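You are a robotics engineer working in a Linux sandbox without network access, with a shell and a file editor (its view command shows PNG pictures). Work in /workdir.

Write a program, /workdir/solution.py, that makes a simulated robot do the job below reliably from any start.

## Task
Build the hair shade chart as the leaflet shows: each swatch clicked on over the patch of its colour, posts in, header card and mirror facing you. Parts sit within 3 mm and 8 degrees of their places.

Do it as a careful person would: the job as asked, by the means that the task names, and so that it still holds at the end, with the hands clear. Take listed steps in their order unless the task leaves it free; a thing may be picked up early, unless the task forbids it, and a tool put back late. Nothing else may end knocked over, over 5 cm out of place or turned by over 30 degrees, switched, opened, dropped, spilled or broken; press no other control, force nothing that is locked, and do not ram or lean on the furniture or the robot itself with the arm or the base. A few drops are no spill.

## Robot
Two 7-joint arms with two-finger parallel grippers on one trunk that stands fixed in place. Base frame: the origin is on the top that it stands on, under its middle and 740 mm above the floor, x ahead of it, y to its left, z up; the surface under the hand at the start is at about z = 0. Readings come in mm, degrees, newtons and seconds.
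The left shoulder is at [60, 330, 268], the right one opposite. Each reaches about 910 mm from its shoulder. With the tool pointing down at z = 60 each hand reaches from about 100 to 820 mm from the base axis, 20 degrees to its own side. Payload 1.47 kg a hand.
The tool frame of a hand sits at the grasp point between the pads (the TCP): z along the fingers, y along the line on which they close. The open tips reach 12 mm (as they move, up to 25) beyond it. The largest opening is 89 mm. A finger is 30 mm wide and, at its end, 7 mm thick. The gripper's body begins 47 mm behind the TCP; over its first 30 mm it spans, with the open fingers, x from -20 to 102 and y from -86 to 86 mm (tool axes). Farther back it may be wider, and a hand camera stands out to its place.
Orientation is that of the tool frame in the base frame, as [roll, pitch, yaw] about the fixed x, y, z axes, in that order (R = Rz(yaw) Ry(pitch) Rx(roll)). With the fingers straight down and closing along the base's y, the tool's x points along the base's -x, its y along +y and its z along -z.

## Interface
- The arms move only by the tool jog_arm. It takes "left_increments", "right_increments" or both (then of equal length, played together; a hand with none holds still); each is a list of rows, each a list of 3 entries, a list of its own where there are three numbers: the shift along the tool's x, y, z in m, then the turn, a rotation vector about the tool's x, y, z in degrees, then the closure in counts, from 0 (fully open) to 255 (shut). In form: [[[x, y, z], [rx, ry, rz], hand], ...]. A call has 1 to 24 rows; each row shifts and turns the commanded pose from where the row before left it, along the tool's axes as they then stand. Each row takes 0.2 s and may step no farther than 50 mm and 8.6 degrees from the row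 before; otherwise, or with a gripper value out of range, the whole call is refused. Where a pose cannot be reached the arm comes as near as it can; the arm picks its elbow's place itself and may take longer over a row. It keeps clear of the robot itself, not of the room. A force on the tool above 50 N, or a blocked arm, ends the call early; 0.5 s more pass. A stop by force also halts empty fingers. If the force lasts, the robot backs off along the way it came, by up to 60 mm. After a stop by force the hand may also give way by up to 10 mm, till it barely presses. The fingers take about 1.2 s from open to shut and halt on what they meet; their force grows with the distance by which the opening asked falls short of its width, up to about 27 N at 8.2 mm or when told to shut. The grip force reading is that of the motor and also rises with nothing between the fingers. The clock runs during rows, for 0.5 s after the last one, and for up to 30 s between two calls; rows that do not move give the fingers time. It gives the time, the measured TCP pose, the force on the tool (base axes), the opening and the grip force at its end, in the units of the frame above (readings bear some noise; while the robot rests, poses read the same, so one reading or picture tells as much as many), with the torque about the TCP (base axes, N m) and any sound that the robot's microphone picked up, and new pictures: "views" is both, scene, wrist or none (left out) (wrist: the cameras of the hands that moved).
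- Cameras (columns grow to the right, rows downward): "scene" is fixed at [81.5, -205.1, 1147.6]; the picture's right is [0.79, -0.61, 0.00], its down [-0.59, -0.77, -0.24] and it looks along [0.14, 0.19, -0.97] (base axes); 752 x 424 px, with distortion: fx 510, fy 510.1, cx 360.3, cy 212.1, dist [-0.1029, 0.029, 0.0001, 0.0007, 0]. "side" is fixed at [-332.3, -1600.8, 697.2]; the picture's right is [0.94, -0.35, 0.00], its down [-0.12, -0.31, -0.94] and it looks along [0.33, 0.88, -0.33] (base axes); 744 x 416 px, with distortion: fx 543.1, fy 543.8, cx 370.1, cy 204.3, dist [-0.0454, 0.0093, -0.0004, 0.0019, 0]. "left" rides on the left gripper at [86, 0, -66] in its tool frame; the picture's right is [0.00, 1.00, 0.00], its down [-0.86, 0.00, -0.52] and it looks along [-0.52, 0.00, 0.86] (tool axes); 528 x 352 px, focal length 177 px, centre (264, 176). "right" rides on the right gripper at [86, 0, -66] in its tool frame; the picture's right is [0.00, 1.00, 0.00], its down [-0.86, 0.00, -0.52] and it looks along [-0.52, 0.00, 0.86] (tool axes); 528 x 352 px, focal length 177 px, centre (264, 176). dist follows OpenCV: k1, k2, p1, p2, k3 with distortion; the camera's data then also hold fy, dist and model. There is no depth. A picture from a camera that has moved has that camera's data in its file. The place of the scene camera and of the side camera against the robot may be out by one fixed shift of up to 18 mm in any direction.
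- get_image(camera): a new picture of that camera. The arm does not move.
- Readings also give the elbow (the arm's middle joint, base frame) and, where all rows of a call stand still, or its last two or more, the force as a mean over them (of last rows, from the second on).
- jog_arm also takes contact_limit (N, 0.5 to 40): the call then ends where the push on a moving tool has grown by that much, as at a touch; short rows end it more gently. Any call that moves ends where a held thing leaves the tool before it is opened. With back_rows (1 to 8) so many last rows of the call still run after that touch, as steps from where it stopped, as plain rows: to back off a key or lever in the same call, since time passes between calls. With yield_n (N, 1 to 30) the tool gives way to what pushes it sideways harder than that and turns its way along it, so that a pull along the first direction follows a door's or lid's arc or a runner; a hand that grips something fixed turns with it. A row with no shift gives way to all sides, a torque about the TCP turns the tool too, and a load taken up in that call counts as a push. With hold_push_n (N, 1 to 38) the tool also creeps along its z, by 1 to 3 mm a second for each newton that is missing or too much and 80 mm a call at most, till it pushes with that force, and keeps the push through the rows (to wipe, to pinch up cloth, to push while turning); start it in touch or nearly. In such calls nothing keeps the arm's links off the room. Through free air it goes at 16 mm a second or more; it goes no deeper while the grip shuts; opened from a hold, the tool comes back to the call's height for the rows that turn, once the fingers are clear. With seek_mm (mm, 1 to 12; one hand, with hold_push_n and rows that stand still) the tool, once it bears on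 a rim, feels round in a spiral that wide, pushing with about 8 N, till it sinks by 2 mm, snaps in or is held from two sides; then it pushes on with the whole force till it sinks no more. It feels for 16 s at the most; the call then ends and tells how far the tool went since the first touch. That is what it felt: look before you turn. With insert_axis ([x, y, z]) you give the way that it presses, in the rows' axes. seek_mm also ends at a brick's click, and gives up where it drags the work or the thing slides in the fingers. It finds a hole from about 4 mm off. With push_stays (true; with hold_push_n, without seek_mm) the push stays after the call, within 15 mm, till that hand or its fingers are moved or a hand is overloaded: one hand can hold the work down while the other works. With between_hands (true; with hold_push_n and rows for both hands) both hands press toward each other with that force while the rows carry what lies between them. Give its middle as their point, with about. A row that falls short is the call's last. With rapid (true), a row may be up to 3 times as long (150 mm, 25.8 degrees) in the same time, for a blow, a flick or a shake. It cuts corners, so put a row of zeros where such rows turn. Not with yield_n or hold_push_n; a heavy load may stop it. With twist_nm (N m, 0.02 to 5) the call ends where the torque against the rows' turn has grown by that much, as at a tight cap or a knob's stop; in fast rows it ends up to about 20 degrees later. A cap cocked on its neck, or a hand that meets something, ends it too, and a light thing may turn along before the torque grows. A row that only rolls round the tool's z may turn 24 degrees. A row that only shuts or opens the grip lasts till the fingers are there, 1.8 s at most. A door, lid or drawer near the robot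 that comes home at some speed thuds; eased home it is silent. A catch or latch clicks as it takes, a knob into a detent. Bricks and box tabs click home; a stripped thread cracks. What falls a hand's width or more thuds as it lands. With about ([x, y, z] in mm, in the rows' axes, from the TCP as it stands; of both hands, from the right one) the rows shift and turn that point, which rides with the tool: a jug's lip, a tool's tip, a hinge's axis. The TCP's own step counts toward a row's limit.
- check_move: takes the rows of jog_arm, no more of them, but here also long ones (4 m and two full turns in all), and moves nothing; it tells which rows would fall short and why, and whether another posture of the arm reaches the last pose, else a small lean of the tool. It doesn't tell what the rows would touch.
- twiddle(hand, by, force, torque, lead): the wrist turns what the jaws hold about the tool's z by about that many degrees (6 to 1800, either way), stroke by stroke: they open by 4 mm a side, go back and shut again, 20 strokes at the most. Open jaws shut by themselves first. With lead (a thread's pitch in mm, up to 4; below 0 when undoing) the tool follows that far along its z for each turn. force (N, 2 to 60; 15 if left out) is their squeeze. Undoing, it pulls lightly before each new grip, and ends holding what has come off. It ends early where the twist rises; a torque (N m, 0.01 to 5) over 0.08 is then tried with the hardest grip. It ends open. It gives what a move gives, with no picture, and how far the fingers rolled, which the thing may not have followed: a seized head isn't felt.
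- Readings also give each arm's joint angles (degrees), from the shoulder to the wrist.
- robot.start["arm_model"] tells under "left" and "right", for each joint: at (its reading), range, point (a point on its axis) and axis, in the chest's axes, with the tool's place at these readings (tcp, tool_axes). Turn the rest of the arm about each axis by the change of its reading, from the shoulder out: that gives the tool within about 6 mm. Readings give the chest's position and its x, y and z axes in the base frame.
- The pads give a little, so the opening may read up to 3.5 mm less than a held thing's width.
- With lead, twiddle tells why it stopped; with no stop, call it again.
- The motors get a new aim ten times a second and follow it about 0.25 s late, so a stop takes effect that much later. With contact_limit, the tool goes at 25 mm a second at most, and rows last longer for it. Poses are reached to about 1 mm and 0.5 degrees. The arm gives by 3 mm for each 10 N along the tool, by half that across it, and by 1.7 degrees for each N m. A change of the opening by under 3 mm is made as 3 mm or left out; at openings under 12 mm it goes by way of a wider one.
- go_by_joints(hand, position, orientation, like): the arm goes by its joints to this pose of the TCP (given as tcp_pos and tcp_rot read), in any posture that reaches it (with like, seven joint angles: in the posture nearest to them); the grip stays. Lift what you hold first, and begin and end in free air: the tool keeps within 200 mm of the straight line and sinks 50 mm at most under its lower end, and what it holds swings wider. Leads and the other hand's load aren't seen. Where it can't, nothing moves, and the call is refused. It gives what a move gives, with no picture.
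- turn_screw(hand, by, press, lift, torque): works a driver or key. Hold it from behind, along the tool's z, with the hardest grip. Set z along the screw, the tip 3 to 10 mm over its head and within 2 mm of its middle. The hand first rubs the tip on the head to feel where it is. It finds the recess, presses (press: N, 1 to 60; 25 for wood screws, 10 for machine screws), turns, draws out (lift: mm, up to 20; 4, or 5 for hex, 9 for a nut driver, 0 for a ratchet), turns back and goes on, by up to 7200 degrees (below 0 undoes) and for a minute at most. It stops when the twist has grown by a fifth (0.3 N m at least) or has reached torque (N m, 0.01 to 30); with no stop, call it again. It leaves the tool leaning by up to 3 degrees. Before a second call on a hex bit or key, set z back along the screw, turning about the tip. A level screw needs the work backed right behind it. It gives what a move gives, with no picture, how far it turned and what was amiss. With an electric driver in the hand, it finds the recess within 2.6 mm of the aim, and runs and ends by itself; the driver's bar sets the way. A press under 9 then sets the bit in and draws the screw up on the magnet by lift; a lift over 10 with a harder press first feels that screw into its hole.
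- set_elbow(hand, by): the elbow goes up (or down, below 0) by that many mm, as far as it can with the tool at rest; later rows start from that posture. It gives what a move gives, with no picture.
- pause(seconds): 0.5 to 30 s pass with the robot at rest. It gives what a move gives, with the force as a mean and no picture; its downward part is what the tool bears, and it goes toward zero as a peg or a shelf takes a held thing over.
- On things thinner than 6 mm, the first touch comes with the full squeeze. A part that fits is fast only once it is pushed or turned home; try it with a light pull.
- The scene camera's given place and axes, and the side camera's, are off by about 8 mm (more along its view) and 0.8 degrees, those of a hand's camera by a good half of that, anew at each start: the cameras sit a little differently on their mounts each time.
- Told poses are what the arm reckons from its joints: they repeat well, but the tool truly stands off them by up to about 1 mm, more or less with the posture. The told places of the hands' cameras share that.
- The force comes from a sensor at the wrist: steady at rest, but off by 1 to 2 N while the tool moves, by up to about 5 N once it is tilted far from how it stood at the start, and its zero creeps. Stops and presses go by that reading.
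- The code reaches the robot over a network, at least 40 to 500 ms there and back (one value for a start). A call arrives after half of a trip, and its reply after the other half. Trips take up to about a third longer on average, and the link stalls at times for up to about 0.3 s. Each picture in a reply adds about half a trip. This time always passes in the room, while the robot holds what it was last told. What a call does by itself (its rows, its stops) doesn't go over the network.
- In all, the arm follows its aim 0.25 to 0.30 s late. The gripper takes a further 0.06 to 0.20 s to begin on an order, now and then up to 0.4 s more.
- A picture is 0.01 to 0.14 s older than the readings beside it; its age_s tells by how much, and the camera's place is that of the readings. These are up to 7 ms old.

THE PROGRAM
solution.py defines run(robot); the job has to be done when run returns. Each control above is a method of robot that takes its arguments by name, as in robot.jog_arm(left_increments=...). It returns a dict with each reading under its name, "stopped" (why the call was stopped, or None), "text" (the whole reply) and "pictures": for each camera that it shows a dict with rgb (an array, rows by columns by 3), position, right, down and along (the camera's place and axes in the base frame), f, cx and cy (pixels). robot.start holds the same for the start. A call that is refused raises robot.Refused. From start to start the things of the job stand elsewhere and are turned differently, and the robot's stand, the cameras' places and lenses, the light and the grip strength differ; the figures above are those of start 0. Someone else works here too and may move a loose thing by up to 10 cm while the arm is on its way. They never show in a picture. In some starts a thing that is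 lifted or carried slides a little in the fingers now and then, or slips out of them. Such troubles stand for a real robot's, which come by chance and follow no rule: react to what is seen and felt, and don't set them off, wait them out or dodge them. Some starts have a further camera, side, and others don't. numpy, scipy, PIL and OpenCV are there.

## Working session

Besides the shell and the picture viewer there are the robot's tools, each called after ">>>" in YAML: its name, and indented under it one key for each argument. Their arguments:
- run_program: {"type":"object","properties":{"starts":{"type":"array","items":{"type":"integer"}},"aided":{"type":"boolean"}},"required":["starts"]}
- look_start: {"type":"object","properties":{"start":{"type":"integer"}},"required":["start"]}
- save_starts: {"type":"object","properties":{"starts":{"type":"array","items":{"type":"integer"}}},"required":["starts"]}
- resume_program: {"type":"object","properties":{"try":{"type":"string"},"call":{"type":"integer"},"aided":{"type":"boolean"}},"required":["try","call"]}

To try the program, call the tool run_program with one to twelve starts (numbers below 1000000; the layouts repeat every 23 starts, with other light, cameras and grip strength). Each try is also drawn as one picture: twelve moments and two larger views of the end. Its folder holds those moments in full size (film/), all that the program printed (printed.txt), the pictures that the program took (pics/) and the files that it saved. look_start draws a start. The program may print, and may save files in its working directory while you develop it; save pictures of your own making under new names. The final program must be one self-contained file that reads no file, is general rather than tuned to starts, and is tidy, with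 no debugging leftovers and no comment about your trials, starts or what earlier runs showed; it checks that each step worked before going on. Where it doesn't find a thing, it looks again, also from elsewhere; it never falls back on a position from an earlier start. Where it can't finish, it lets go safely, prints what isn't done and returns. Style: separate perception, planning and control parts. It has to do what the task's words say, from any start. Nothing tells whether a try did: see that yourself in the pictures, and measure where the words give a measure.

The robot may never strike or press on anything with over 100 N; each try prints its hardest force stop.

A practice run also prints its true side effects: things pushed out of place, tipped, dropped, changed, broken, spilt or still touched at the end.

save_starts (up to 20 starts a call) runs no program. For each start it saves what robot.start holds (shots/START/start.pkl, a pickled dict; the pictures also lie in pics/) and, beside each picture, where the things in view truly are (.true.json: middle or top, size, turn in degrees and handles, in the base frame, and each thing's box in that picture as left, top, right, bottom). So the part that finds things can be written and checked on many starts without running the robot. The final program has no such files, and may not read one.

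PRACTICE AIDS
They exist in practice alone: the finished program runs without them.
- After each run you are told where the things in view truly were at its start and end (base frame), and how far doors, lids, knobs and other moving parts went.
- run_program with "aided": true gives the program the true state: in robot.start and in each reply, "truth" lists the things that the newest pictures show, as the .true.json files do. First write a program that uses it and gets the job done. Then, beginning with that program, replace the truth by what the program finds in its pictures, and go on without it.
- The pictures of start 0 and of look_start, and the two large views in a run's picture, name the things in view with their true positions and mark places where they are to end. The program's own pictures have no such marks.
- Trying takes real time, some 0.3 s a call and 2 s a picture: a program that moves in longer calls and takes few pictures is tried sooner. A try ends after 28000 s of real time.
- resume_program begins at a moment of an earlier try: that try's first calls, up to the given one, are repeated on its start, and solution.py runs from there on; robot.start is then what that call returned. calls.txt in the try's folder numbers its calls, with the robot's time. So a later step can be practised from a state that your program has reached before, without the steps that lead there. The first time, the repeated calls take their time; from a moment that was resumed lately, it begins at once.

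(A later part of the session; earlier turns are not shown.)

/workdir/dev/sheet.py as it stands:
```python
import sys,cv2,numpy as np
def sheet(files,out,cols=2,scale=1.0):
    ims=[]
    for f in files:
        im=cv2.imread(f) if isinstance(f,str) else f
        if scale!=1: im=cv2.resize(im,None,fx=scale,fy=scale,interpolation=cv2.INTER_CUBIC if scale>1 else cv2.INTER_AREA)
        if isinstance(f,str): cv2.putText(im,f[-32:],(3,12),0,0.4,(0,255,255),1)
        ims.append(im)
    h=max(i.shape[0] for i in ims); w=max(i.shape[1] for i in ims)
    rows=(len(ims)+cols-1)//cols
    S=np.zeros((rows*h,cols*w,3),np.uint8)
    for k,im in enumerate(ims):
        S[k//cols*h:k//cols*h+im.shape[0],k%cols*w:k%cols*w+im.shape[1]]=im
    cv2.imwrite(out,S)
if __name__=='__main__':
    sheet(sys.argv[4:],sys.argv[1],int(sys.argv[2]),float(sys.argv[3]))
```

```bash
cd /workdir; cat src/a_head.py src/b_shapes.py
```

```text
"""Assemble the hair shade chart with a two-armed robot.

The order is the leaflet's: back row of swatches, front row, the two posts, the
header card, the mirror.  The file has five parts: geometry, shapes, perception,
planning and control, with the job itself at the end.

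Lengths are in mm and angles in degrees.  A pose is a 4 x 4 matrix.  The frames
of the board and of its parts have x to the right, y to the back and z up, with
the origin on the underside.
"""
import itertools
from dataclasses import dataclass, field

import cv2
import numpy as np
from scipy.optimize import linear_sum_assignment
from scipy.sparse.csgraph import dijkstra
from scipy.spatial import ConvexHull
from scipy.spatial.distance import cdist
from scipy.spatial.transform import Rotation

# =============================================================================
# Geometry
# =============================================================================


def shift(x=0.0, y=0.0, z=0.0):
    pose = np.eye(4)
    pose[:3, 3] = x, y, z
    return pose


def twist(step):
    """The pose for a shift (first three) and a rotation vector (last three)."""
    pose = shift(*step[:3])
    pose[:3, :3] = cv2.Rodrigues(np.radians(np.array(step[3:], float)))[0]
    return pose


def untwist(pose):
    return np.r_[pose[:3, 3], Rotation.from_matrix(pose[:3, :3]).as_rotvec(degrees=True)]


def turn(x=0.0, y=0.0, z=0.0):
    return twist([0, 0, 0, x, y, z])


def flat(x, y, yaw):
    return twist([x, y, 0, 0, 0, yaw])


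def inverse(pose):
    back = np.eye(4)
    back[:3, :3] = pose[:3, :3].T
    back[:3, 3] = -pose[:3, :3].T @ pose[:3, 3]
    return back


def carry(pose, points):
    return np.asarray(points, float) @ pose[:3, :3].T + pose[:3, 3]


def heading(pose):
    return np.degrees(np.arctan2(pose[1, 0], pose[0, 0]))


def apart(first, second):
    """Distance and angle between two poses."""
    step = untwist(inverse(first) @ second)
    return np.linalg.norm(step[:3]), np.linalg.norm(step[3:])


def unit(vectors):
    return vectors / (np.linalg.norm(vectors, axis=-1, keepdims=True) + 1e-12)


def grid(*axes):
    """All combinations of the axes' values, one in each row."""
    return np.stack(np.meshgrid(*axes, indexing='ij'), -1).reshape(-1, len(axes)).astype(float)


def circle(radius, count):
    angles = np.linspace(0, 2 * np.pi, count, endpoint=False)
    return radius * np.c_[np.cos(angles), np.sin(angles)]


def block(xs, ys, zs):
    """Corners of a box; a single number stands for a size about zero."""
    return grid(*[(-side / 2, side / 2) if np.isscalar(side) else side for side in (xs, ys, zs)])


class Piece:
    """A convex body.

    Its edges show in a picture as 'outline' (against the background only), as
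    'creases' (wherever they face the camera), as 'top' (those of the upper
    face only) or not at all (None).
    """

    def __init__(self, corners, shows='outline'):
        self.corners, self.shows = np.asarray(corners, float), shows
        self.low, self.high = self.corners.min(0), self.corners.max(0)
        hull = ConvexHull(self.corners)
        self.planes = hull.equations[np.unique(hull.equations.round(5) + 0.0, axis=0, return_index=True)[1]]
        self.edges = []
        for face, neighbours in enumerate(hull.neighbors):
            for opposite, other in enumerate(neighbours):
                normals = hull.equations[[face, other], :3]
                if face < other and normals[0] @ normals[1] < 0.9999:
                    self.edges.append((self.corners[np.delete(hull.simplices[face], opposite)], normals))

    def entry(self, origin, rays):
        """How far along each ray it enters the piece; infinite for a miss."""
        slope = rays @ self.planes[:, :3].T
        reach = -(self.planes[:, :3] @ origin + self.planes[:, 3]) / np.where(slope == 0, 1e-12, slope)
        enters = np.where(slope < 0, reach, 0).max(-1)
        leaves = np.where(slope >= 0, reach, np.inf).min(-1)
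        return np.where(enters < leaves, enters, np.inf)

    def gap(self, points):
        """The distance of points from the piece: exact for a box, else a lower bound."""
        by_faces = (points @ self.planes[:, :3].T + self.planes[:, 3]).max(-1)
        by_box = np.linalg.norm(points - points.clip(self.low, self.high), axis=-1)
        return np.where(by_faces > 0, np.maximum(by_faces, by_box), by_faces)


class Solid:
    """A rigid shape made of convex pieces, with sample points along its edges."""

    def __init__(self, *pieces, spacing=2.0):
        self.pieces = pieces
        self.corners = np.concatenate([piece.corners for piece in pieces])
        self.low, self.high = self.corners.min(0), self.corners.max(0)
        self.middle = (self.low + self.high) / 2
        self.radius = np.linalg.norm(self.corners - self.middle, axis=1).max()
        samples = []
        for piece in pieces:
            for (start, end), normals in piece.edges if piece.shows else ():
                length = np.linalg.norm(end - start)
                if length < 2 or (piece.shows == 'top' and normals[:, 2].max() < 0.99):
                    continue
                count = max(1, int(length / spacing) - 1)
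                for share in np.arange(1, count + 1) / (count + 1):
                    samples.append(np.r_[start + share * (end - start), (end - start) / length,
                                         normals.ravel(), piece.shows == 'outline'])
        self.samples = np.array(samples).reshape(-1, 13)

    def entry(self, origin, rays):
        return np.min([piece.entry(origin, rays) for piece in self.pieces], 0)

    def gap(self, points):
        return np.min([piece.gap(points) for piece in self.pieces], 0)

    def seen_edges(self, eye):
        """Points and directions of the edges that show from a place in the solid's frame."""
        points, along = self.samples[:, :3], self.samples[:, 3:6]
        first, second, outline = self.samples[:, 6:9], self.samples[:, 9:12], self.samples[:, 12] > 0
        sight = unit(eye - points)
        front = np.stack([(first * sight).sum(1), (second * sight).sum(1)])
        shown = (front.max(0) > 0.05) & (~outline | (front.min(0) < 0))
        points, along, outline = points[shown], along[shown], outline[shown]
        beside = points + np.where(outline, 1.0, 0.2)[:, None] * unit(first + second)[shown]
        depth = self.entry(eye, beside - eye)
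        free = np.where(outline, np.isinf(depth), depth > 0.995)
        return points[free], along[free]


# =============================================================================
# Shapes
# =============================================================================

BOARD_TOP = 18.0
SOCKET_FLOOR = 6.0
PEG_HEIGHT = 8.0
PEGS = [(x, y) for y in (38, -54) for x in (-100, -46, 8, 62)]  # back row first, left to right
PATCHES = [(x, y - 30) for x, y in PEGS]
POST_SOCKETS = [(-112, 100), (112, 100)]
MIRROR_SOCKET = (113.3, -27)
POST_HEIGHT = 104.0
GROOVE_FLOOR = 24.0
DISC = shift(0, 9.7, 67) @ turn(x=-28)  # the mirror's disc in the mirror's frame


def mark(centre, width, depth, level):
    """A rectangle drawn on a level face."""
    return Piece(block(width, depth, (level - 1, level + 0.05)) + [*centre, 0], 'top')


def hair():
    sections = ((-13, 8, 4), (-30, 11.5, 6), (-43, 10, 5), (-58, 5.5, 3))
    return Piece([(x * wide, y, 8 + z * high) for y, wide, high in sections for x, z in circle(1, 8)], None)


def disc():
    return Piece(carry(DISC, [(x, y, z) for y in (-3, 3) for x, z in circle(29, 36)]))


SWATCH = Solid(Piece(block(26, 26, (0, 18)), 'creases'), mark((0, 0), 21.6, 21.6, 18),
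               Piece(block(26, (-62, -13), (0, 3)), 'top'), hair())
POST = Solid(Piece(block(29.6, 29.6, (0, 12))), Piece(block(20, (-8, -3), (10, POST_HEIGHT))),
             Piece(block(20, (3, 8), (10, POST_HEIGHT))), Piece(block(6, 7, (10, POST_HEIGHT)), None))
MIRROR = Solid(Piece(block(29.6, 29.6, (0, 12))), Piece(block(14, 9, (10, 45))), disc())
CARD = Solid(Piece(block(216, 5, (0, 85)), 'creases'), spacing=4)
RACK = Solid(Piece(block(232, 28, (0, 16))), Piece(block(276, 24, (0, 2))), spacing=4)
LEAFLET = Solid(Piece([(x, y, z) for x in (-210, 210) for y, z in ((0, 5.5), (150, 265), (3, 0), (153, 262))]),
                Piece([(x, y, z) for x in (-190, 190) for y, z in ((10, 0), (150, 250), (193, 0))], None), spacing=8)
BOARD = Solid(Piece(block(276, 250, (0, BOARD_TOP)), 'top'),
              *[mark(patch, 42, 22, BOARD_TOP) for patch in PATCHES],
              *[mark(socket, 33, 33, BOARD_TOP) for socket in POST_SOCKETS + [MIRROR_SOCKET]],
              *[Piece(block(8, 14, (BOARD_TOP, BOARD_TOP + PEG_HEIGHT)) + [*peg, 0], None) for peg in PEGS],
              spacing=4)

# The right arm stretched upright, from its foot: link, two ends and radius of each capsule.
ARM_CAPSULES = (
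    (0, (0, 0, 0), (0, 0, 0), 64), (0, (-70, 0, 20), (-70, 0, 20), 25), (0, (0, 0, 50), (0, 0, 210), 50),
    (1, (0, -5, 268), (0, -5, 268), 52),
    (2, (0, 72, 268), (0, 60, 340), 50), (2, (0, 35, 380), (0, 0, 430), 50),
    (3, (15, 0, 470), (52, 30, 561), 52),
    (4, (52, -15, 561), (52, -60, 561), 55), (4, (0, -55, 630), (-25, 0, 700), 46),
    (5, (-25, 0, 750), (-25, -50, 850), 42), (5, (-25, -50, 903), (-25, -50, 903), 42),
    (6, (-25, 10, 903), (-105, 0, 900), 45), (6, (-101, 0, 945), (-101, 0, 980), 42))
MAST_CAPSULES = (((0, 0, 15), (0, 0, 15), 48), ((-65, 0, 75), (25, 0, 75), 33), ((-10, 0, 120), (-280, 0, 900), 28))


def beads(start, end, radius):
    """Spheres (x, y, z, radius) that fill a capsule."""
    count = int(np.ceil(np.linalg.norm(np.subtract(end, start)) / max(radius, 6))) + 1
    return np.c_[np.linspace(start, end, count), np.full(count, radius)]


def finger_tip(opening):
    """How far the fingers reach beyond the TCP."""
    return np.interp(opening, (0, 16, 26, 37, 54, 72, 89), (24.5, 25.5, 25.4, 24.7, 22.5, 18.4, 12.7))


def hand_spheres(opening):
    """Spheres (x, y, z, radius) that fill the hand, in the tool frame."""
    tip, half, knuckle = finger_tip(opening), opening / 2, 52 + 0.26 * opening
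    side = [beads((-15, y, tip - 1), (15, y, tip - 1), 1) for y in (half + 1, half + 6)]
    side += [beads((x, half + 3.5, tip - 6), (x, half + 3.5, tip - 14), 3.5) for x in (-12.5, 0, 12.5)]
    side += [beads((x, half + 5.5, tip - 22), (x, half + 5.5, tip - 44), 5.5) for x in (-10.5, 10.5)]
    side += [beads((0, half + 14, tip - 46), (0, knuckle, tip - 77), 12),
             beads((0, knuckle - 6, tip - 90), (0, 40, -100), 12),
             np.array([(0, 30, -69, 24), (0, 22, -105, 32)])]
    side = np.concatenate(side)
    middle = [(0, 0, -69, 24), (0, 0, -140, 44), (-42, 0, -99, 26), (93, 0, -78, 26), (72, 0, -100, 16), (50, 0, -118, 16)]
    return np.concatenate([side, side * [1, -1, 1, 1], middle])


def hand_pieces(opening):
    """Corners of the convex pieces of the hand that its own camera sees, in the tool frame."""
    tip, half, knuckle = finger_tip(opening), opening / 2, 52 + 0.26 * opening
    side = [block(32, (half, half + 7), (tip - 17, tip)), block(32, (half, half + 12), (tip - 50, tip - 17)),
            np.r_[block(28, (half + 2, half + 24), (tip - 50, tip - 38)), block(28, (14, knuckle + 14), (-70, -58))]]
    return side + [corners * [1, -1, 1] for corners in side] + [block(50, 112, (-80, -45))]
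```

```bash
cd /workdir; cat src/c_picture.py src/c_search.py
```

```text
# =============================================================================
# Perception
# =============================================================================

LOOK_AXES = np.array([(1 / 3, 1, 0), (1 / 3, -1, -1), (1 / 3, 0, 1)], np.float32)


def look_of(rgb):
    """Lightness and two tints (red and blue against green), all as logarithms."""
    return np.log(np.asarray(rgb, np.float32) + 8) @ LOOK_AXES


def blur(image, width):
    """A wide Gaussian blur, done on a smaller copy."""
    small = cv2.resize(image, None, fx=0.25, fy=0.25, interpolation=cv2.INTER_AREA)
    return cv2.resize(cv2.GaussianBlur(small, (0, 0), width / 4), image.shape[1::-1])


def grow(mask, pixels):
    """A mask made wider, or narrower for a negative number."""
    kernel = cv2.getStructuringElement(cv2.MORPH_ELLIPSE, (2 * abs(pixels) + 1,) * 2)
    return (cv2.dilate if pixels > 0 else cv2.erode)(mask.astype(np.uint8), kernel) > 0


def blocked(eye, rays, spheres):
    """Which of the unit rays from an eye meet one of the spheres."""
    offsets = spheres[:, :3] - eye
    tangents = np.sqrt(np.maximum((offsets ** 2).sum(1) - spheres[:, 3] ** 2, 0))
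    return (rays @ offsets.T > tangents).any(-1)


class Picture:
    """A picture with its camera, and with the parts of the robot that were in its way."""

    def __init__(self, shot, side, spheres, hand, error):
        self.side, self.spheres, self.hand = side, spheres, hand
        self.lens = np.array([(shot['f'], 0, shot['cx'] - 0.5), (0, shot.get('fy', shot['f']), shot['cy'] - 0.5),
                              (0, 0, 1)])
        self.rgb = np.asarray(shot['rgb'], np.float32)
        if 'dist' in shot:
            self.rgb = cv2.undistort(self.rgb, self.lens, np.array(shot['dist'], float))
        self.size = np.array(self.rgb.shape[1::-1])
        self.look = look_of(cv2.GaussianBlur(self.rgb, (0, 0), 0.7))
        self.told = shift(*shot['position'])
        self.told[:3, :3] = Rotation.from_matrix(np.c_[shot['right'], shot['down'], shot['along']]).as_matrix()
        self.mount(error)

    def mount(self, error):
        """Correct the told place of the camera, and mask the robot."""
        self.pose = self.told @ error
        self.eye = self.pose[:3, 3]
        coarse = blocked(self.eye, unit(self.rays(4)), self.spheres).astype(np.uint8)
        self.hidden = grow(cv2.resize(coarse, tuple(self.size)), 4) | grow(self.cover(self.hand), 2)
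        self.foreign = self.tell_table()

    def rays(self, stride):
        """The lines of sight of every so many pixels, in the base frame."""
        columns, rows = [np.arange((stride - 1) / 2, size, stride) for size in self.size]
        pixels = np.dstack([*np.meshgrid(columns, rows), np.ones((len(rows), len(columns)))])
        return pixels @ (self.pose[:3, :3] @ np.linalg.inv(self.lens)).T

    def ground(self, stride):
        """Where those lines meet the table's plane."""
        rays = self.rays(stride)
        return self.eye[:2] - self.eye[2] * rays[..., :2] / np.minimum(rays[..., 2:], -1e-3)

    def pixels(self, seen):
        """Pixels of points that are given in the camera's frame."""
        return seen @ self.lens[:2].T / np.maximum(seen[..., 2:], 1.0)

    def project(self, points):
        return self.pixels(carry(inverse(self.pose), points))

    def sample(self, image, pixels, outside=0.0, method=cv2.INTER_LINEAR):
        """Values of an image at an array (rows, columns, 2) of pixels."""
        return cv2.remap(image, pixels.astype(np.float32), None, method, borderValue=[outside] * 3)

    def shows(self, pixels, cover=False):
        """Which pixels lie inside the picture, hidden neither by the robot nor by a mask."""
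        inside = ((pixels > 3) & (pixels < self.size - 4)).all(-1)
        column, row = np.moveaxis(pixels.clip(0, self.size - 1).round().astype(int), -1, 0)
        return inside & ~(self.hidden | cover)[row, column]

    def cover(self, pieces):
        """The mask of convex pieces that are given by their corners."""
        mask = np.zeros(self.rgb.shape[:2], np.uint8)
        for corners in pieces:
            seen = carry(inverse(self.pose), corners)
            front, behind = seen[seen[:, 2] > 10], seen[seen[:, 2] <= 10]
            if len(front):
                cuts = [near + (front - near) * (10 - near[2]) / (front[:, 2:] - near[2]) for near in behind]
                outline = cv2.convexHull((self.pixels(np.concatenate([front, *cuts])) * 8).astype(np.int32))
                cv2.fillConvexPoly(mask, outline, 1, shift=3)
        return mask > 0

    def silhouette(self, solid, pose):
        return self.cover([carry(pose, piece.corners) for piece in solid.pieces])

    def tell_table(self):
        """Give each pixel a number from 0 (bare table) to 1 (something else).

        The table is the least red of the large surfaces.  Its look is followed
        through shade and glare from the pixels around.
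        """
        smooth = cv2.GaussianBlur(self.look, (0, 0), 2)
        lit = ~self.hidden & grow(smooth[..., 0] > np.median(smooth[..., 0][~self.hidden]) - 0.9, -3)
        bare = grow(lit & (smooth[..., 1] < np.percentile(smooth[..., 1][lit], 3) + 0.04), -1)
        self.table = np.median(smooth[bare if bare.any() else lit], 0)
        for _ in range(3):
            weight = bare.astype(np.float32)
            off = self.look - (blur(self.look * weight[..., None], 16) + 0.05 * self.table) / (blur(weight, 16)[..., None] + 0.05)
            off[..., 0] /= np.where(off[..., 0] > 0, 0.25, 0.6)
            off[..., 1] /= np.where(off[..., 1] > 0, 0.045, 0.09)
            off[..., 2] /= 0.08
            distance = np.linalg.norm(off, axis=-1)
            bare = grow(cv2.GaussianBlur(distance, (0, 0), 1.5) < 1.0, -1) & ~self.hidden
        return (distance - 1.1).clip(0, 1)

    def table_points(self):
        """Places on the largest stretches of bare table."""
        bare = grow((self.foreign < 0.2) & ~self.hidden, -4)
        count, labels, stats, _ = cv2.connectedComponentsWithStats(bare.astype(np.uint8))
        areas = stats[:, cv2.CC_STAT_AREA] * (np.arange(count) > 0)
        ground = self.ground(1)[(areas > max(1500, 0.2 * areas.max()))[labels]]
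        return ground[np.linalg.norm(ground - self.eye[:2], axis=1) < 1.6 * self.eye[2]]


# ---- fitting a solid's edges ------------------------------------------------

def find_edges(picture, seen, along, reach):
    """For edge points in a camera's frame: their normals, how far along these an edge lies, and its strength."""
    pixels = picture.pixels(seen)
    tangents = unit(picture.pixels(seen + 0.5 * along) - pixels)
    normals = tangents[:, ::-1] * [-1, 1]
    steps = np.arange(-reach - 1, reach + 1.01, 0.25)
    across = pixels[:, None] + steps[:, None] * normals[:, None]
    profiles = sum(picture.sample(picture.rgb, across + aside * tangents[:, None], method=cv2.INTER_CUBIC)
                   for aside in (-0.8, 0, 0.8)) / 3
    slopes, steps = np.linalg.norm(profiles[:, 6:] - profiles[:, :-6], axis=2), steps[4:-4]
    before, middle, after = slopes[:, :-2], slopes[:, 1:-1], slopes[:, 2:]
    peaks = np.where((middle > before) & (middle >= after), middle, 0)
    best = np.arange(len(seen)), (np.sqrt(peaks) * np.exp(-0.7 * (steps / reach) ** 2)).argmax(1)
    between = (before - after)[best] / np.minimum((before - 2 * middle + after)[best], -1e-6)
    return normals, steps[best[1]] + between.clip(-1, 1) / 8, peaks[best]


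def fit_edges(solid, pictures, placing, spread, reaches, others=()):
    """Fit some numbers so that a solid's edges lie on those in the pictures.

    placing(numbers, picture) is the solid's pose in the picture's camera frame,
    spread tells how far each number may be from zero, and reaches how many pixels
    away edges are sought in each round.  Edges under the other things are left
    out.  Gives the numbers and the share of the edges that were met.
    """
    spread = np.asarray(spread, float)
    numbers, free, met = np.zeros(len(spread)), np.flatnonzero(spread), 0.0
    covers = [grow(picture.cover([carry(thing.pose, piece.corners) for thing in others for piece in thing.solid.pieces]), 3)
              for picture in pictures]
    for reach in reaches:
        effects, misses, strengths = [], [], []
        for picture, cover in zip(pictures, covers):
            pose = placing(numbers, picture)
            points, along = solid.seen_edges(inverse(pose)[:3, 3])
            shown = picture.shows(picture.pixels(carry(pose, points)), cover)
            if shown.any():
                points, seen = points[shown], carry(pose, points[shown])
                normals, miss, strength = find_edges(picture, seen, along[shown] @ pose[:3, :3].T, reach)
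                nudged = [carry(placing(numbers + 0.01 * nudge, picture), points) for nudge in np.eye(len(spread))[free]]
                effects.append(((picture.pixels(np.array(nudged)) - picture.pixels(seen)) * normals).sum(-1).T / 0.01)
                misses.append(miss)
                strengths.append(strength)
        if sum(map(len, misses)) < 12:
            return numbers, 0.0
        effect, miss, clear = np.concatenate(effects), np.concatenate(misses), np.concatenate(strengths) > 9
        step, stiffness = np.zeros(len(free)), spread[free] ** -2.0
        for _ in range(6):
            weights = clear / (1 + ((miss - effect @ step) / max(0.4, reach / 4)) ** 2)
            step = np.linalg.solve(effect.T @ (effect * weights[:, None]) + np.diag(stiffness),
                                   effect.T @ (weights * miss) - stiffness * numbers[free])
        numbers[free] += step
        met = (clear & (np.abs(miss - effect @ step) < 0.8)).mean()
    return numbers, met


SLIDING = (8, 8, 0, 0, 0, 8)  # how a thing on a level face may be off: x, y, z and turns about them
ROUGH, FINE = (5, 4, 3, 2, 1.5, 1.5), (2.5, 2, 1.5, 1.5)


def refine(solid, pose, pictures, spread=SLIDING, reaches=ROUGH, frame=None, others=()):
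    """A better pose, moved within a frame (else about the solid's middle), and the share of edges met."""
    frame = shift(*carry(pose, solid.middle)) if frame is None else frame
    within = inverse(frame) @ pose
    numbers, met = fit_edges(solid, pictures, lambda numbers, picture: inverse(picture.pose) @ frame @ twist(numbers) @ within,
                             spread, reaches, others)
    return frame @ twist(numbers) @ within, met


# ---- searching the table ----------------------------------------------------

class Area:
    """A rectangle of the table, with what the pictures say about the space above it.

    Lines of sight that meet a known thing or miss the table say nothing.
    """

    def __init__(self, world, pictures, known, low, high, cell):
        self.cell, self.layers = cell, {}
        self.places = np.dstack(np.meshgrid(*[np.arange(start, end, cell) for start, end in zip(low, high)]))
        self.views = []
        for picture in pictures:
            ground = picture.ground(4)
            useful = (world.inside(ground) > 8) & (np.linalg.norm(ground - picture.eye[:2], axis=-1) < 2 * picture.eye[2])
            useful = cv2.resize(useful.astype(np.uint8), tuple(picture.size)) > 0
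            covered = picture.cover([carry(thing.pose, piece.corners) for thing in known for piece in thing.solid.pieces])
            foreign = cv2.GaussianBlur(picture.foreign, (0, 0), 0.8)
            useful &= ~picture.hidden & ~(grow(covered, 2) & (foreign > 0.1))
            self.views.append((picture, np.dstack([foreign, useful]).astype(np.float32)))

    def layer(self, height):
        """At a height: how foreign the pictures look on average, and in the picture where they look least so."""
        if height not in self.layers:
            points = np.dstack([self.places, np.full(self.places.shape[:2], height)])
            total, count, least = np.zeros((3, *points.shape[:2]), np.float32)
            least += 2
            for picture, image in self.views:
                foreign, useful = np.moveaxis(picture.sample(image, picture.project(points)), -1, 0)
                useful = useful > 0.9
                total, count = total + foreign * useful, count + useful
                least = np.where(useful, np.minimum(least, foreign), least)
            self.layers[height] = (total + 0.03) / (count + 0.1), np.where(count > 0, least, 0.3)
        return self.layers[height]

    def search(self, solid, rest, heights, yaws, count):
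        """The likeliest poses of a solid that rests on the table: filled inside, bare around."""
        half = int((solid.radius + 6 * self.cell) / self.cell)
        patch = grid(*[np.arange(-half, half + 1) * self.cell] * 2)[:, ::-1]
        rest = shift(*-carry(rest, solid.middle)[:2]) @ rest
        scores = np.zeros((len(yaws), *self.places.shape[:2]), np.float32)
        for height in heights:
            mean, least = self.layer(height)
            gaps = solid.gap(carry(inverse(rest), np.c_[patch, np.full(len(patch), height)]))
            gaps = gaps.reshape(2 * half + 1, -1).astype(np.float32) / self.cell
            for score, yaw in zip(scores, yaws):
                turned = cv2.warpAffine(gaps, cv2.getRotationMatrix2D((half, half), -yaw, 1), gaps.shape, borderValue=99)
                inside, around = (turned < 0.2).astype(np.float32), ((turned > 1) & (turned < 4)).astype(np.float32)
                score += cv2.filter2D(mean, -1, inside / inside.sum(), borderType=cv2.BORDER_CONSTANT) / len(heights)
                score -= cv2.filter2D(least, -1, around / around.sum(), borderType=cv2.BORDER_REPLICATE) / len(heights)
        found = []
        for _ in range(count):
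            turn_index, row, column = np.unravel_index(scores.argmax(), scores.shape)
            found.append((scores[turn_index, row, column], flat(*self.places[row, column], yaws[turn_index]) @ rest))
            scores[:, np.linalg.norm(self.places - self.places[row, column], axis=-1) < max(22, solid.radius / 2)] = -1
        return found
```

```bash
cd /workdir; cat src/d_world.py src/e_planning.py src/f_planner.py
```

```text
@dataclass(eq=False)
class Thing:
    solid: Solid
    pose: np.ndarray


class World:
    """What is known of the table and of the things on it."""

    TALLEST = 290.0  # nothing on the table reaches higher

    def __init__(self):
        self.things = []
        self.floor = self.TALLEST  # the arms keep above this until the things are found
        self.outline = np.zeros((0, 2))
        self.table_sides = self.walls = None

    def widen(self, picture):
        """Add the bare table that a picture shows.  Walls may stand anywhere beyond it, except behind the robot."""
        points = np.r_[self.outline, picture.table_points(), block((-30, 150), 700, (0,))[:, :2]]
        self.outline = cv2.approxPolyDP(cv2.convexHull(points.astype(np.float32)), 4, True)[:, 0].astype(float)
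        self.table_sides = ConvexHull(self.outline).equations
        self.walls = ConvexHull(np.r_[self.outline, [(-450, -560), (-450, 560)]]).equations

    def inside(self, places):
        """How far places lie inside the table's edge."""
        return -(places[..., :2] @ self.table_sides[:, :2].T + self.table_sides[:, 2]).max(-1)

    def gap(self, points, ignore=()):
        """The free distance around points; far things are left out."""
        gaps = np.minimum(points[:, 2] - self.floor, -(points[:, :2] @ self.walls[:, :2].T + self.walls[:, 2]).max(1))
        low = np.flatnonzero(points[:, 2] < self.TALLEST + 90)
        for thing in self.things:
            if thing not in ignore:
                local = carry(inverse(thing.pose), points[low])
                near = ((local > thing.solid.low - 90) & (local < thing.solid.high + 90)).all(1)
                if near.any():
                    gaps[low[near]] = np.minimum(gaps[low[near]], thing.solid.gap(local[near]))
        return gaps


# =============================================================================
# Planning
# =============================================================================

CAMERA_MOUNT = shift(86, 0, -66) @ turn(y=-31.1) @ turn(z=90)  # the hand's camera in the tool frame
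DOWN = turn(y=180)  # fingers down, closing along y
GAZE = turn(y=-18) @ DOWN @ turn(z=90)  # a camera that has what lies below it clear of the fingers
OPEN = 88.8
ELBOWS = (0, -35, 35, -70, 70)  # angles of the third joint that are tried
FOLDS = ((-45, 0, 125, 0, 100), (-15, 0, 105, 0, 90), (-40, 0, 90, 0, 100))  # joints 2 to 6 of an arm held high
MAST = np.concatenate([beads(*capsule) for capsule in MAST_CAPSULES])


@dataclass(eq=False)
class Viewpoint:
    arm: 'Arm'
    posture: np.ndarray
    camera: np.ndarray


class Arm:
    """The joints and the body of one arm.  Postures are given as rows of seven angles."""

    def __init__(self, side, start):
        model = start['arm_model'][side]
        chest = shift(*start['chest position'])
        chest[:3, :3] = np.array(start['chest axes']).T
        self.side, self.rest, self.limits = side, np.array(model['at']), np.array(model['range'])
        self.points, self.axes = carry(chest, model['point']), unit(np.array(model['axis']) @ chest[:3, :3].T)
        self.tcp = shift(*model['tcp'])
        self.tcp[:3, :3] = Rotation.from_matrix(np.array(model['tool_axes']).T).as_matrix()
        self.tcp = chest @ self.tcp
        self.spins = np.zeros((7, 4, 4))
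        for spin, point, axis in zip(self.spins, self.points, self.axes):
            spin[:3, :3] = np.cross(np.eye(3), axis)
            spin[:3, 3] = np.cross(point, axis)
        self.foot, self.sense = self.points[0] * [1, 1, 0], np.sign(self.axes[0, 2])
        upright = self.frames(np.zeros((1, 7)))[0]
        spheres, links = [], []
        for link, *capsule in ARM_CAPSULES:
            for *centre, radius in beads(*capsule):
                spheres.append([*carry(inverse(upright[link]), self.foot + np.multiply(centre, [1, self.sense, 1])), radius])
                links.append(link)
        self.spheres, self.links = np.array(spheres), np.array(links)
        self.posture, self.opening, self.load = self.rest, OPEN, None  # kept up to date by the control

    def frames(self, postures):
        """How each link has moved from the posture of the arm's model."""
        angles = np.radians(postures - self.rest)[..., None, None]
        steps = np.eye(4) + np.sin(angles) * self.spins + (1 - np.cos(angles)) * (self.spins @ self.spins)
        frames = [np.broadcast_to(np.eye(4), steps[:, 0].shape)]
        for joint in range(7):
            frames.append(frames[-1] @ steps[:, joint])
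        return np.stack(frames, 1)

    def tool(self, postures):
        return self.frames(postures)[:, -1] @ self.tcp

    def body(self, postures, opening, load=None):
        """Centres, radii and link numbers of the spheres of the arm, the hand and its load (link 8)."""
        hand = hand_spheres(opening)
        load = np.zeros((0, 4)) if load is None else load
        carried = np.r_[hand, load]
        centres = np.r_[self.spheres[:, :3], carry(self.tcp, carried[:, :3])]
        links = np.r_[self.links, np.full(len(hand), 7), np.full(len(load), 8)]
        frames = self.frames(postures)
        moved = [centres[links == link] @ frames[:, min(link, 7), :3, :3].swapaxes(1, 2) + frames[:, min(link, 7), None, :3, 3]
                 for link in range(9)]
        return np.concatenate(moved, 1), np.r_[self.spheres[:, 3], carried[:, 3]], links

    def spheres_now(self, last_link):
        """The larger spheres (x, y, z, radius) of the arm as it stands, up to a link."""
        centres, radii, links = self.body(self.posture[None], self.opening, self.load)
        return np.c_[centres[0], radii][(links <= last_link) & ((radii > 5) | (links == 8))]

    def seeds(self, poses, elbow):
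        """Postures with the elbow up from which to search for these tool poses."""
        wrist = poses[:, :3, 3] - 250 * poses[:, :3, 2] - self.foot
        postures = np.tile([0.0, 0, 0, 110, 0, 70, 0], (len(poses), 1))
        postures[:, 0], postures[:, 2] = self.sense * np.degrees(np.arctan2(wrist[:, 1], wrist[:, 0])) - 0.7 * elbow, elbow
        across = np.einsum('nij,ni->nj', self.tool(postures)[:, :3, :3], poses[:, :3, 0])
        roll = np.sign(self.axes[6] @ self.tcp[:3, 2])
        postures[:, 6] = roll * np.degrees(np.arctan2(across[:, 1], across[:, 0]))
        return postures

    def solve(self, poses, seeds):
        """Postures for tool poses with the third joint as in the seeds, and which of them are good."""
        postures, errors = np.array(seeds, float), np.full(len(poses), np.inf)
        for _ in range(30):
            busy = np.flatnonzero(errors > 0.1)
            if not len(busy):
                break
            frames = self.frames(postures[busy])
            tool, goal = frames[:, -1] @ self.tcp, poses[busy]
            axes = (frames[:, :7, :3, :3] @ self.axes[:, :, None])[..., 0]
            points = (frames[:, :7, :3, :3] @ self.points[:, :, None])[..., 0] + frames[:, :7, :3, 3]
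            effect = np.concatenate([np.cross(axes, tool[:, None, :3, 3] - points), 250 * axes], -1)
            effect[:, 2] = 0
            miss = np.c_[goal[:, :3, 3] - tool[:, :3, 3], 125 * np.cross(tool[:, :3, :3], goal[:, :3, :3], axis=1).sum(2)]
            errors[busy] = np.linalg.norm((goal - tool)[:, :3] * [100, 100, 100, 1], axis=(1, 2))
            step = np.degrees(effect @ np.linalg.solve(effect.swapaxes(1, 2) @ effect + 100 * np.eye(6), miss[..., None]))[..., 0]
            postures[busy] += step * 25 / np.maximum(np.abs(step).max(1, keepdims=True), 25)
        postures[:, 6] = (postures[:, 6] + 180) % 360 - 180
        return postures, (errors < 1) & (self.slack(postures) > 10)

    def slack(self, postures):
        """How many degrees the nearest joint limit is away."""
        return np.minimum(postures - self.limits[:, 0], self.limits[:, 1] - postures).min(-1)


class Planner:
    """Finds postures and ways that keep the arms clear of the room and of each other."""

    MARGIN = 12.0  # what a hand or its load keeps free in passing

    def __init__(self, world, arms):
        self.world, self.arms = world, arms

    def other(self, arm):
        return self.arms[arm is self.arms[0]]

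    def clearance(self, arm, postures, opening, load=None, ignore=(), alone=False):
        """The least free distance in each posture; when alone, the other arm counts as parked away."""
        centres, radii, links = arm.body(postures, opening, load)
        radii = radii + np.where(links < 7, 10, np.where((links == 7) & (radii > 10), 3, 0))
        moving, inner, outer = links >= 3, links <= 2, (links >= 5) & ((radii > 5) | (links == 8))
        points = centres[:, moving].reshape(-1, 3)
        room = self.world.gap(points, ignore).reshape(len(postures), -1) - radii[moving]
        fixed = np.r_[MAST, self.other(arm).spheres_now(1 if alone else 8)]
        robot = (cdist(points, fixed[:, :3]) - fixed[:, 3]).min(1).reshape(len(postures), -1) - radii[moving] - 6
        own = np.linalg.norm(centres[:, outer, None] - centres[:, None, inner], axis=-1) - radii[outer, None] - radii[inner]
        return np.min([room.min(1), robot.min(1), own.min((1, 2)) + 4], 0)

    def postures(self, arm, poses, accept):
        """For each tool pose the plainest posture that `accept` passes, and which poses have one."""
        found, done = np.zeros((len(poses), 7)), np.zeros(len(poses), bool)
        near = np.linalg.norm(poses[:, :3, 3] - 150 * poses[:, :3, 2] - arm.points[1], axis=1) < 800
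        for elbow in ELBOWS:
            left = np.flatnonzero(near & ~done)
            postures, good = arm.solve(poses[left], arm.seeds(poses[left], elbow))
            if good.any():
                good[good] = accept(left[good], postures[good])
            found[left[good]], done[left[good]] = postures[good], True
        return found, done

    def free_postures(self, arm, poses, opening=OPEN):
        return self.postures(arm, poses, lambda _, postures: self.clearance(arm, postures, opening, alone=True) > self.MARGIN)

    @staticmethod
    def travel(first, second):
        return np.linalg.norm((first - second) * [1, 1, 0.7, 0.7, 0.4, 0.4, 0.3], axis=-1)

    def passable(self, arm, first, second):
        """Whether the straight way by the joints is clear; near its ends it need only get no tighter."""
        postures = np.linspace(first, second, int(self.travel(first, second)) + 3)
        clear = self.clearance(arm, postures, arm.opening, arm.load)
        gone = np.r_[0, np.linalg.norm(np.diff(arm.tool(postures)[:, :3, 3], axis=0), axis=1).cumsum()]
        needed = np.minimum(self.MARGIN, np.minimum(clear[0] + 0.1 * gone, clear[-1] + 0.1 * (gone[-1] - gone)))
        return (clear > needed - 2).all()

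    def route(self, arm, goal):
        """Postures that lead the arm to a goal, each within an easy step of the last; None if there are none."""
        ends = np.array([arm.posture, goal])
        rises = np.repeat([shift(z=rise) for rise in (50, 110, 200, 300)], 2, axis=0)
        raised, good = arm.solve(rises @ np.tile(arm.tool(ends), (4, 1, 1)), np.tile(ends, (4, 1)))
        folded = [np.r_[turned, shape, ends[:, 6].mean()] for turned in np.linspace(*ends[:, 0], 3) for shape in FOLDS]
        stops = np.r_[raised[good], folded]
        stops = np.r_[ends, stops[self.clearance(arm, stops, arm.opening, arm.load) > self.MARGIN]]
        costs, tried = self.travel(stops[:, None], stops) + 20, {}
        while True:
            lengths, before = dijkstra(costs, indices=0, return_predecessors=True)
            if np.isinf(lengths[1]):
                return None
            way = [1]
            while way[0]:
                way.insert(0, before[way[0]])
            for step in zip(way, way[1:]):
                if step not in tried:
                    tried[step] = self.passable(arm, *stops[list(step)])
                if not tried[step]:
                    costs[step] = costs[step[::-1]] = np.inf
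                    break
            else:
                return [posture for step in zip(way, way[1:]) for posture in self.split(arm, *stops[list(step)])]

    def split(self, arm, first, second):
        """Halve a step until the tool stays near its straight line."""
        path = arm.tool(np.linspace(first, second, 9))[:, :3, 3]
        bulge = np.linalg.norm(path - np.linspace(path[0], path[-1], 9), axis=1).max()
        if bulge < 130 and path[:, 2].min() > path[[0, -1], 2].min() - 30:
            return [second]
        middle = (first + second) / 2
        return self.split(arm, first, middle) + self.split(arm, middle, second)

    def distance_between(self, idle, parkings, arm, postures):
        """How far the idle arm, in each of some postures, stays from the other in all of its postures."""
        busy, busy_radii, _ = arm.body(postures, OPEN, arm.load)
        centres, radii, links = idle.body(parkings, idle.opening)
        big, busy_big = (links >= 2) & (radii > 5), (busy_radii > 5) | (busy_radii < 1)
        gaps = cdist(centres[:, big].reshape(-1, 3), busy[:, busy_big].reshape(-1, 3)) - np.tile(busy_radii[busy_big], len(postures))
        return (gaps.min(1).reshape(len(parkings), -1) - radii[big]).min(1)

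    def parkings(self, idle, arm, postures):
        """Resting postures for the idle arm, the best one first, that leave room for the other's postures."""
        parkings = np.array([np.r_[-idle.sense * turned, shape, 0] for turned in range(-30, 151, 20) for shape in FOLDS])
        parkings = parkings[self.clearance(idle, parkings, idle.opening, alone=True) > self.MARGIN]
        room = np.minimum(self.distance_between(idle, parkings, arm, postures), 220)
        return parkings[np.argsort(0.1 * self.travel(parkings, idle.posture) - room)]

    def viewpoints(self, cameras, opening=OPEN):
        """The arms and postures that bring a hand's camera to some of these poses."""
        options = []
        for arm in self.arms:
            postures, good = self.free_postures(arm, cameras @ inverse(CAMERA_MOUNT), opening)
            options += [Viewpoint(arm, posture, camera) for posture, camera in zip(postures[good], cameras[good])]
        return options

    def high_viewpoints(self):
        """Views down on the table from above everything that stands on it."""
        places = grid(np.arange(-100, 800, 150), np.arange(-750, 751, 150))
        return self.viewpoints(np.array([flat(x, y, yaw) @ shift(z=420) @ GAZE
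                                         for x, y in places[self.world.inside(places) > 60] for yaw in range(0, 360, 60)]))

    def viewpoints_on(self, target, distances, slants):
        """Views from all round that have a point a little above the picture's middle, clear of the fingers."""
        return self.viewpoints(np.array([shift(*target) @ turn(z=yaw) @ turn(y=-slant) @ shift(z=distance) @ GAZE
                                         for yaw in range(0, 360, 30) for distance in distances for slant in slants]))

    def in_sight(self, view, points):
        """Which points a viewpoint will show, as far as the robot's own body goes."""
        seen = carry(inverse(view.camera), points)
        across, down = seen[:, :2].T / np.maximum(seen[:, 2], 1)
        centres, radii, links = view.arm.body(view.posture[None], OPEN)
        spheres = np.r_[np.c_[centres[0], radii][links < 7], self.other(view.arm).spheres_now(1), MAST]
        eye = view.camera[:3, 3]
        return (np.abs(across) < 1.4) & (down > -0.92) & (down < 0.12) & ~blocked(eye, unit(points - eye), spheres)
```

```bash
cd /workdir; cat src/h_control.py dev/tail_survey.py dev/tlib.py dev/fake.py
```

```text
# =============================================================================
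# Control
# =============================================================================


class Trouble(Exception):
    """A step did not work out; what it was after may be tried again."""


class Hand:
    """Moves one arm and reads its sensors."""

    def __init__(self, rig, arm):
        self.rig, self.arm, self.side = rig, arm, arm.side
        self.closure = 0
        self.camera_error = np.eye(4)
        self.aim = self.pose  # the pose that the arm was last told

    def reading(self, name):
        return np.array(self.rig.reply[f'{self.side}_{name}'], float)

    @property
    def pose(self):
        pose = shift(*self.reading('tcp_pos'))
        pose[:3, :3] = Rotation.from_euler('xyz', self.reading('tcp_rot'), degrees=True).as_matrix()
        return pose

    def go(self, posture):
        """Go straight by the joints."""
        goal = self.arm.tool(posture[None])[0]
        angles = Rotation.from_matrix(goal[:3, :3]).as_euler('xyz', degrees=True)
        reply = self.rig.call('go_by_joints', hand=self.side, position=goal[:3, 3].tolist(),
                              orientation=angles.tolist(), like=posture.tolist())
        self.aim = self.pose if reply['stopped'] else goal
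        if reply['stopped']:
            raise Trouble(f'the {self.side} arm was stopped on its way')

    def rows(self, goal, stride=40.0):
        """Rows of jog_arm that lead straight from the aim to a pose."""
        step = untwist(inverse(self.aim) @ goal)
        count = int(max(np.linalg.norm(step[:3]) / stride, np.linalg.norm(step[3:]) / 7)) + 1
        poses = [twist(step * done / count) for done in range(count + 1)]
        steps = [untwist(inverse(before) @ after) for before, after in zip(poses, poses[1:])]
        return [[(step[:3] / 1000).tolist(), step[3:].tolist(), self.closure] for step in steps]

    def jog(self, rows, **options):
        return self.rig.call('jog_arm', **{f'{self.side}_increments': rows}, **options)

    def move(self, goal, stride=40.0, **options):
        """Go straight to a pose; tells whether the move ran to its end."""
        rows = self.rows(goal, stride)
        for first in range(0, len(rows), 24):
            if self.jog(rows[first:first + 24], **options)['stopped']:
                self.aim = self.pose
                return False
        self.aim = goal
        return True

    def picture(self):
        shot = self.rig.robot.get_image(camera=self.side)['pictures'][self.side]
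        return self.rig.picture(shot, self)


class Rig:
    """The robot: both hands, and the planner that keeps them clear."""

    def __init__(self, robot, world):
        self.robot, self.reply = robot, robot.start
        arms = [Arm(side, robot.start) for side in ('left', 'right')]
        self.hands = {arm: Hand(self, arm) for arm in arms}
        self.planner = Planner(world, arms)
        self.take(robot.start)

    def take(self, reply):
        self.reply = reply
        for arm, hand in self.hands.items():
            arm.posture, arm.opening = hand.reading('joint angles'), float(hand.reading('gripper_width'))
        return reply

    def call(self, name, **arguments):
        try:
            return self.take(getattr(self.robot, name)(**arguments))
        except self.robot.Refused as refusal:
            raise Trouble(f'{name} was refused: {refusal}') from None

    def picture(self, shot, hand=None):
        """Make a picture from a shot of a hand's camera, or of a fixed one."""
        spheres = [arm.spheres_now(6 if other is hand else 8) for arm, other in self.hands.items()]
        pieces = [carry(hand.pose, corners) for corners in hand_pieces(hand.arm.opening)] if hand else []
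        return Picture(shot, hand and hand.side, np.concatenate([MAST, *spheres]), pieces,
                       hand.camera_error if hand else np.eye(4))

    def travel(self, arm, posture):
        """Bring an arm to a posture by a clear way; tells whether there was one."""
        route = self.planner.route(arm, posture)
        for stop in route or ():
            self.hands[arm].go(stop)
        return route is not None

    def make_room(self, arm, postures, room=90):
        """Park the other arm if it is near any of these postures or the way to them."""
        idle = self.planner.other(arm)
        postures = np.r_[np.linspace(arm.posture, postures[0], 5), postures]
        if self.planner.distance_between(idle, idle.posture[None], arm, postures)[0] < room:
            any(self.travel(idle, parking) for parking in self.planner.parkings(idle, arm, postures)[:4])

    def bring(self, arm, posture):
        """Bring an arm to a posture, parking the other as needed."""
        for room in (90, np.inf):
            self.make_room(arm, posture[None], room)
            if self.travel(arm, posture):
                return
        raise Trouble(f'there is no clear way for the {arm.side} arm')


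def survey(rig, world, pictures):
    planner = rig.planner
    cells = np.c_[grid(np.arange(-150, 900, 35), np.arange(-850, 851, 35))]
    cells = np.c_[cells, np.zeros(len(cells))]
    cells = cells[np.min([np.linalg.norm(cells - arm.foot, axis=1) for arm in planner.arms], 0) < 780]
    views = planner.high_viewpoints()
    sights = [planner.in_sight(view, cells) & (np.linalg.norm(cells[:, :2] - view.camera[:2, 3], axis=1) < 430) for view in views]
    seen = []
    for _ in range(14):
        wanted = world.inside(cells) > 10
        def gain(view, sight):
            count = sum(((2 if np.linalg.norm(eye - view.camera[:3, 3]) < 140 else 1) * shown for eye, shown in seen), np.zeros(len(cells)))
            return (sight * wanted * np.select([count == 0, count == 1], [2.0, 1.0], 0)).sum()
        gains = [gain(view, sight) - 0.05 * planner.travel(view.posture, view.arm.posture) for view, sight in zip(views, sights)]
        best = int(np.argmax(gains))
        if gains[best] < 15:
            break
        view, _ = views.pop(best), sights.pop(best)
        try:
            rig.bring(view.arm, view.posture)
        except Trouble as t:
            print('trouble', t); continue
        picture = rig.hands[view.arm].picture()
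        print(view.arm.side, view.camera[:3, 3].round(), round(gains[best]), view.posture.round(), (view.arm.posture - view.posture).round(), rig.reply['clock'])
        pictures.append(picture); world.widen(picture)
        seen.append((picture.eye, picture.shows(picture.project(cells)) & (np.linalg.norm(cells[:, :2] - picture.eye[:2], axis=1) < 430)))


def run(robot):
    import pickle
    np.set_printoptions(suppress=True, linewidth=200)
    log = []
    orig = Picture.__init__
    def init(self, *a):
        log.append(a); orig(self, *a)
    Picture.__init__ = init
    world = World(); rig = Rig(robot, world); pictures = []
    world.widen(rig.picture(robot.start['pictures']['scene']))
    for hand in rig.hands.values():
        pictures.append(rig.picture(robot.start['pictures'][hand.side], hand)); world.widen(pictures[-1])
    for hand in rig.hands.values():
        hand.move(shift(z=max(0, 330 - hand.pose[2, 3])) @ hand.pose)
    try:
        survey(rig, world, pictures)
    finally:
        pickle.dump(log, open('pictures.pkl', 'wb'))
import sys,pickle,json,glob,time,re; sys.path.insert(0,'/workdir/dev')
from lib import *
from sheet import sheet
np.set_printoptions(suppress=True,precision=2,linewidth=200)
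def truth(s):
    th={}
    for f in glob.glob(f'/workdir/shots/{s%23}/pics/*.true.json'):
        for t in json.load(open(f))['things']: th[t['name']+str(t['centre'])]=t
    if s%23==12: th['x']=dict(name='silver hair swatch',centre=[32,434,9],yaw=-20)
    out=[]
    for t in th.values():
        n=t['name']; T=flat(*t['centre'][:2],t['yaw'])
        if 'swatch' in n: out.append((n.split()[0],T@shift(y=24.5)))
        elif 'post' in n: out.append(('post',T))
        elif 'mirror' in n: out.append(('mirror',T@shift(y=-5.5)))
        elif 'card' in n: out.append(('card',T@shift(z=4)))
        elif 'leaflet' in n: out.append(('leaflet',T@shift(y=-96)))
        else: out.append(('carton',T))
    return out
def pics(run): return [Picture(*a) for a in pickle.load(open(f'/workdir/runs/{run}/pictures.pkl','rb'))]
def err(T,U,sym=360):
    d=inverse(U)@T; return np.r_[d[:3,3],(heading(d)+sym/2)%sym-sym/2].round(1)
def draw(p,things,S=2,gamma=.7):
    im=cv2.resize(((p.rgb[:,:,::-1]/255.)**gamma*255).astype(np.uint8),None,fx=S,fy=S,interpolation=cv2.INTER_CUBIC)
    for solid,pose in things:
        P,_=solid.seen_edges(carry(inverse(pose),p.eye)); uv=p.project(carry(pose,P)); uv=uv[p.shows(uv)]
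        for u,v in (uv+.5)*S: im[int(v),int(u)]=(0,255,255)
    return im
"""kinematic stand-in for the robot: returns the start pictures, moves exactly"""
import sys,pickle; sys.path.insert(0,'dev')
import numpy as np
from scipy.spatial.transform import Rotation
class Fake:
    class Refused(Exception): pass
    def __init__(s,n,lib):
        s.start=pickle.load(open(f'shots/{n}/start.pkl','rb')); s.d=dict(s.start); s.L=lib; s.arms={k:lib.Arm(k,s.start) for k in('left','right')}; s.n=0
    def put(s,k,q):
        T=s.arms[k].tool(np.array([q]))[0]; s.d=dict(s.d); s.n+=1
        s.d.update({k+'_joint angles':list(q),k+'_tcp_pos':T[:3,3],k+'_tcp_rot':Rotation.from_matrix(T[:3,:3]).as_euler('xyz',degrees=True)}); return s.d
    def go_by_joints(s,hand,position,orientation,like): return s.put(hand,like)
    def jog_arm(s,**kw):
        for k,a in s.arms.items():
            if k+'_increments' in kw:
                q=np.array([s.d[k+'_joint angles']]); T=a.tool(q)[0]
                for r in kw[k+'_increments']: T=T@s.L.twist(np.r_[np.array(r[0])*1000,r[1]])
                s.put(k,a.solve(T[None],q)[0][0])
        return s.d
    def get_image(s,camera):
        T=s.arms[camera].tool(np.array([s.d[camera+'_joint angles']]))[0]@s.L.CAMERA_MOUNT; p=dict(s.start['pictures'][camera])
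        p.update(position=T[:3,3],right=T[:3,0],down=T[:3,1],along=T[:3,2]); return {'pictures':{camera:p}}
```

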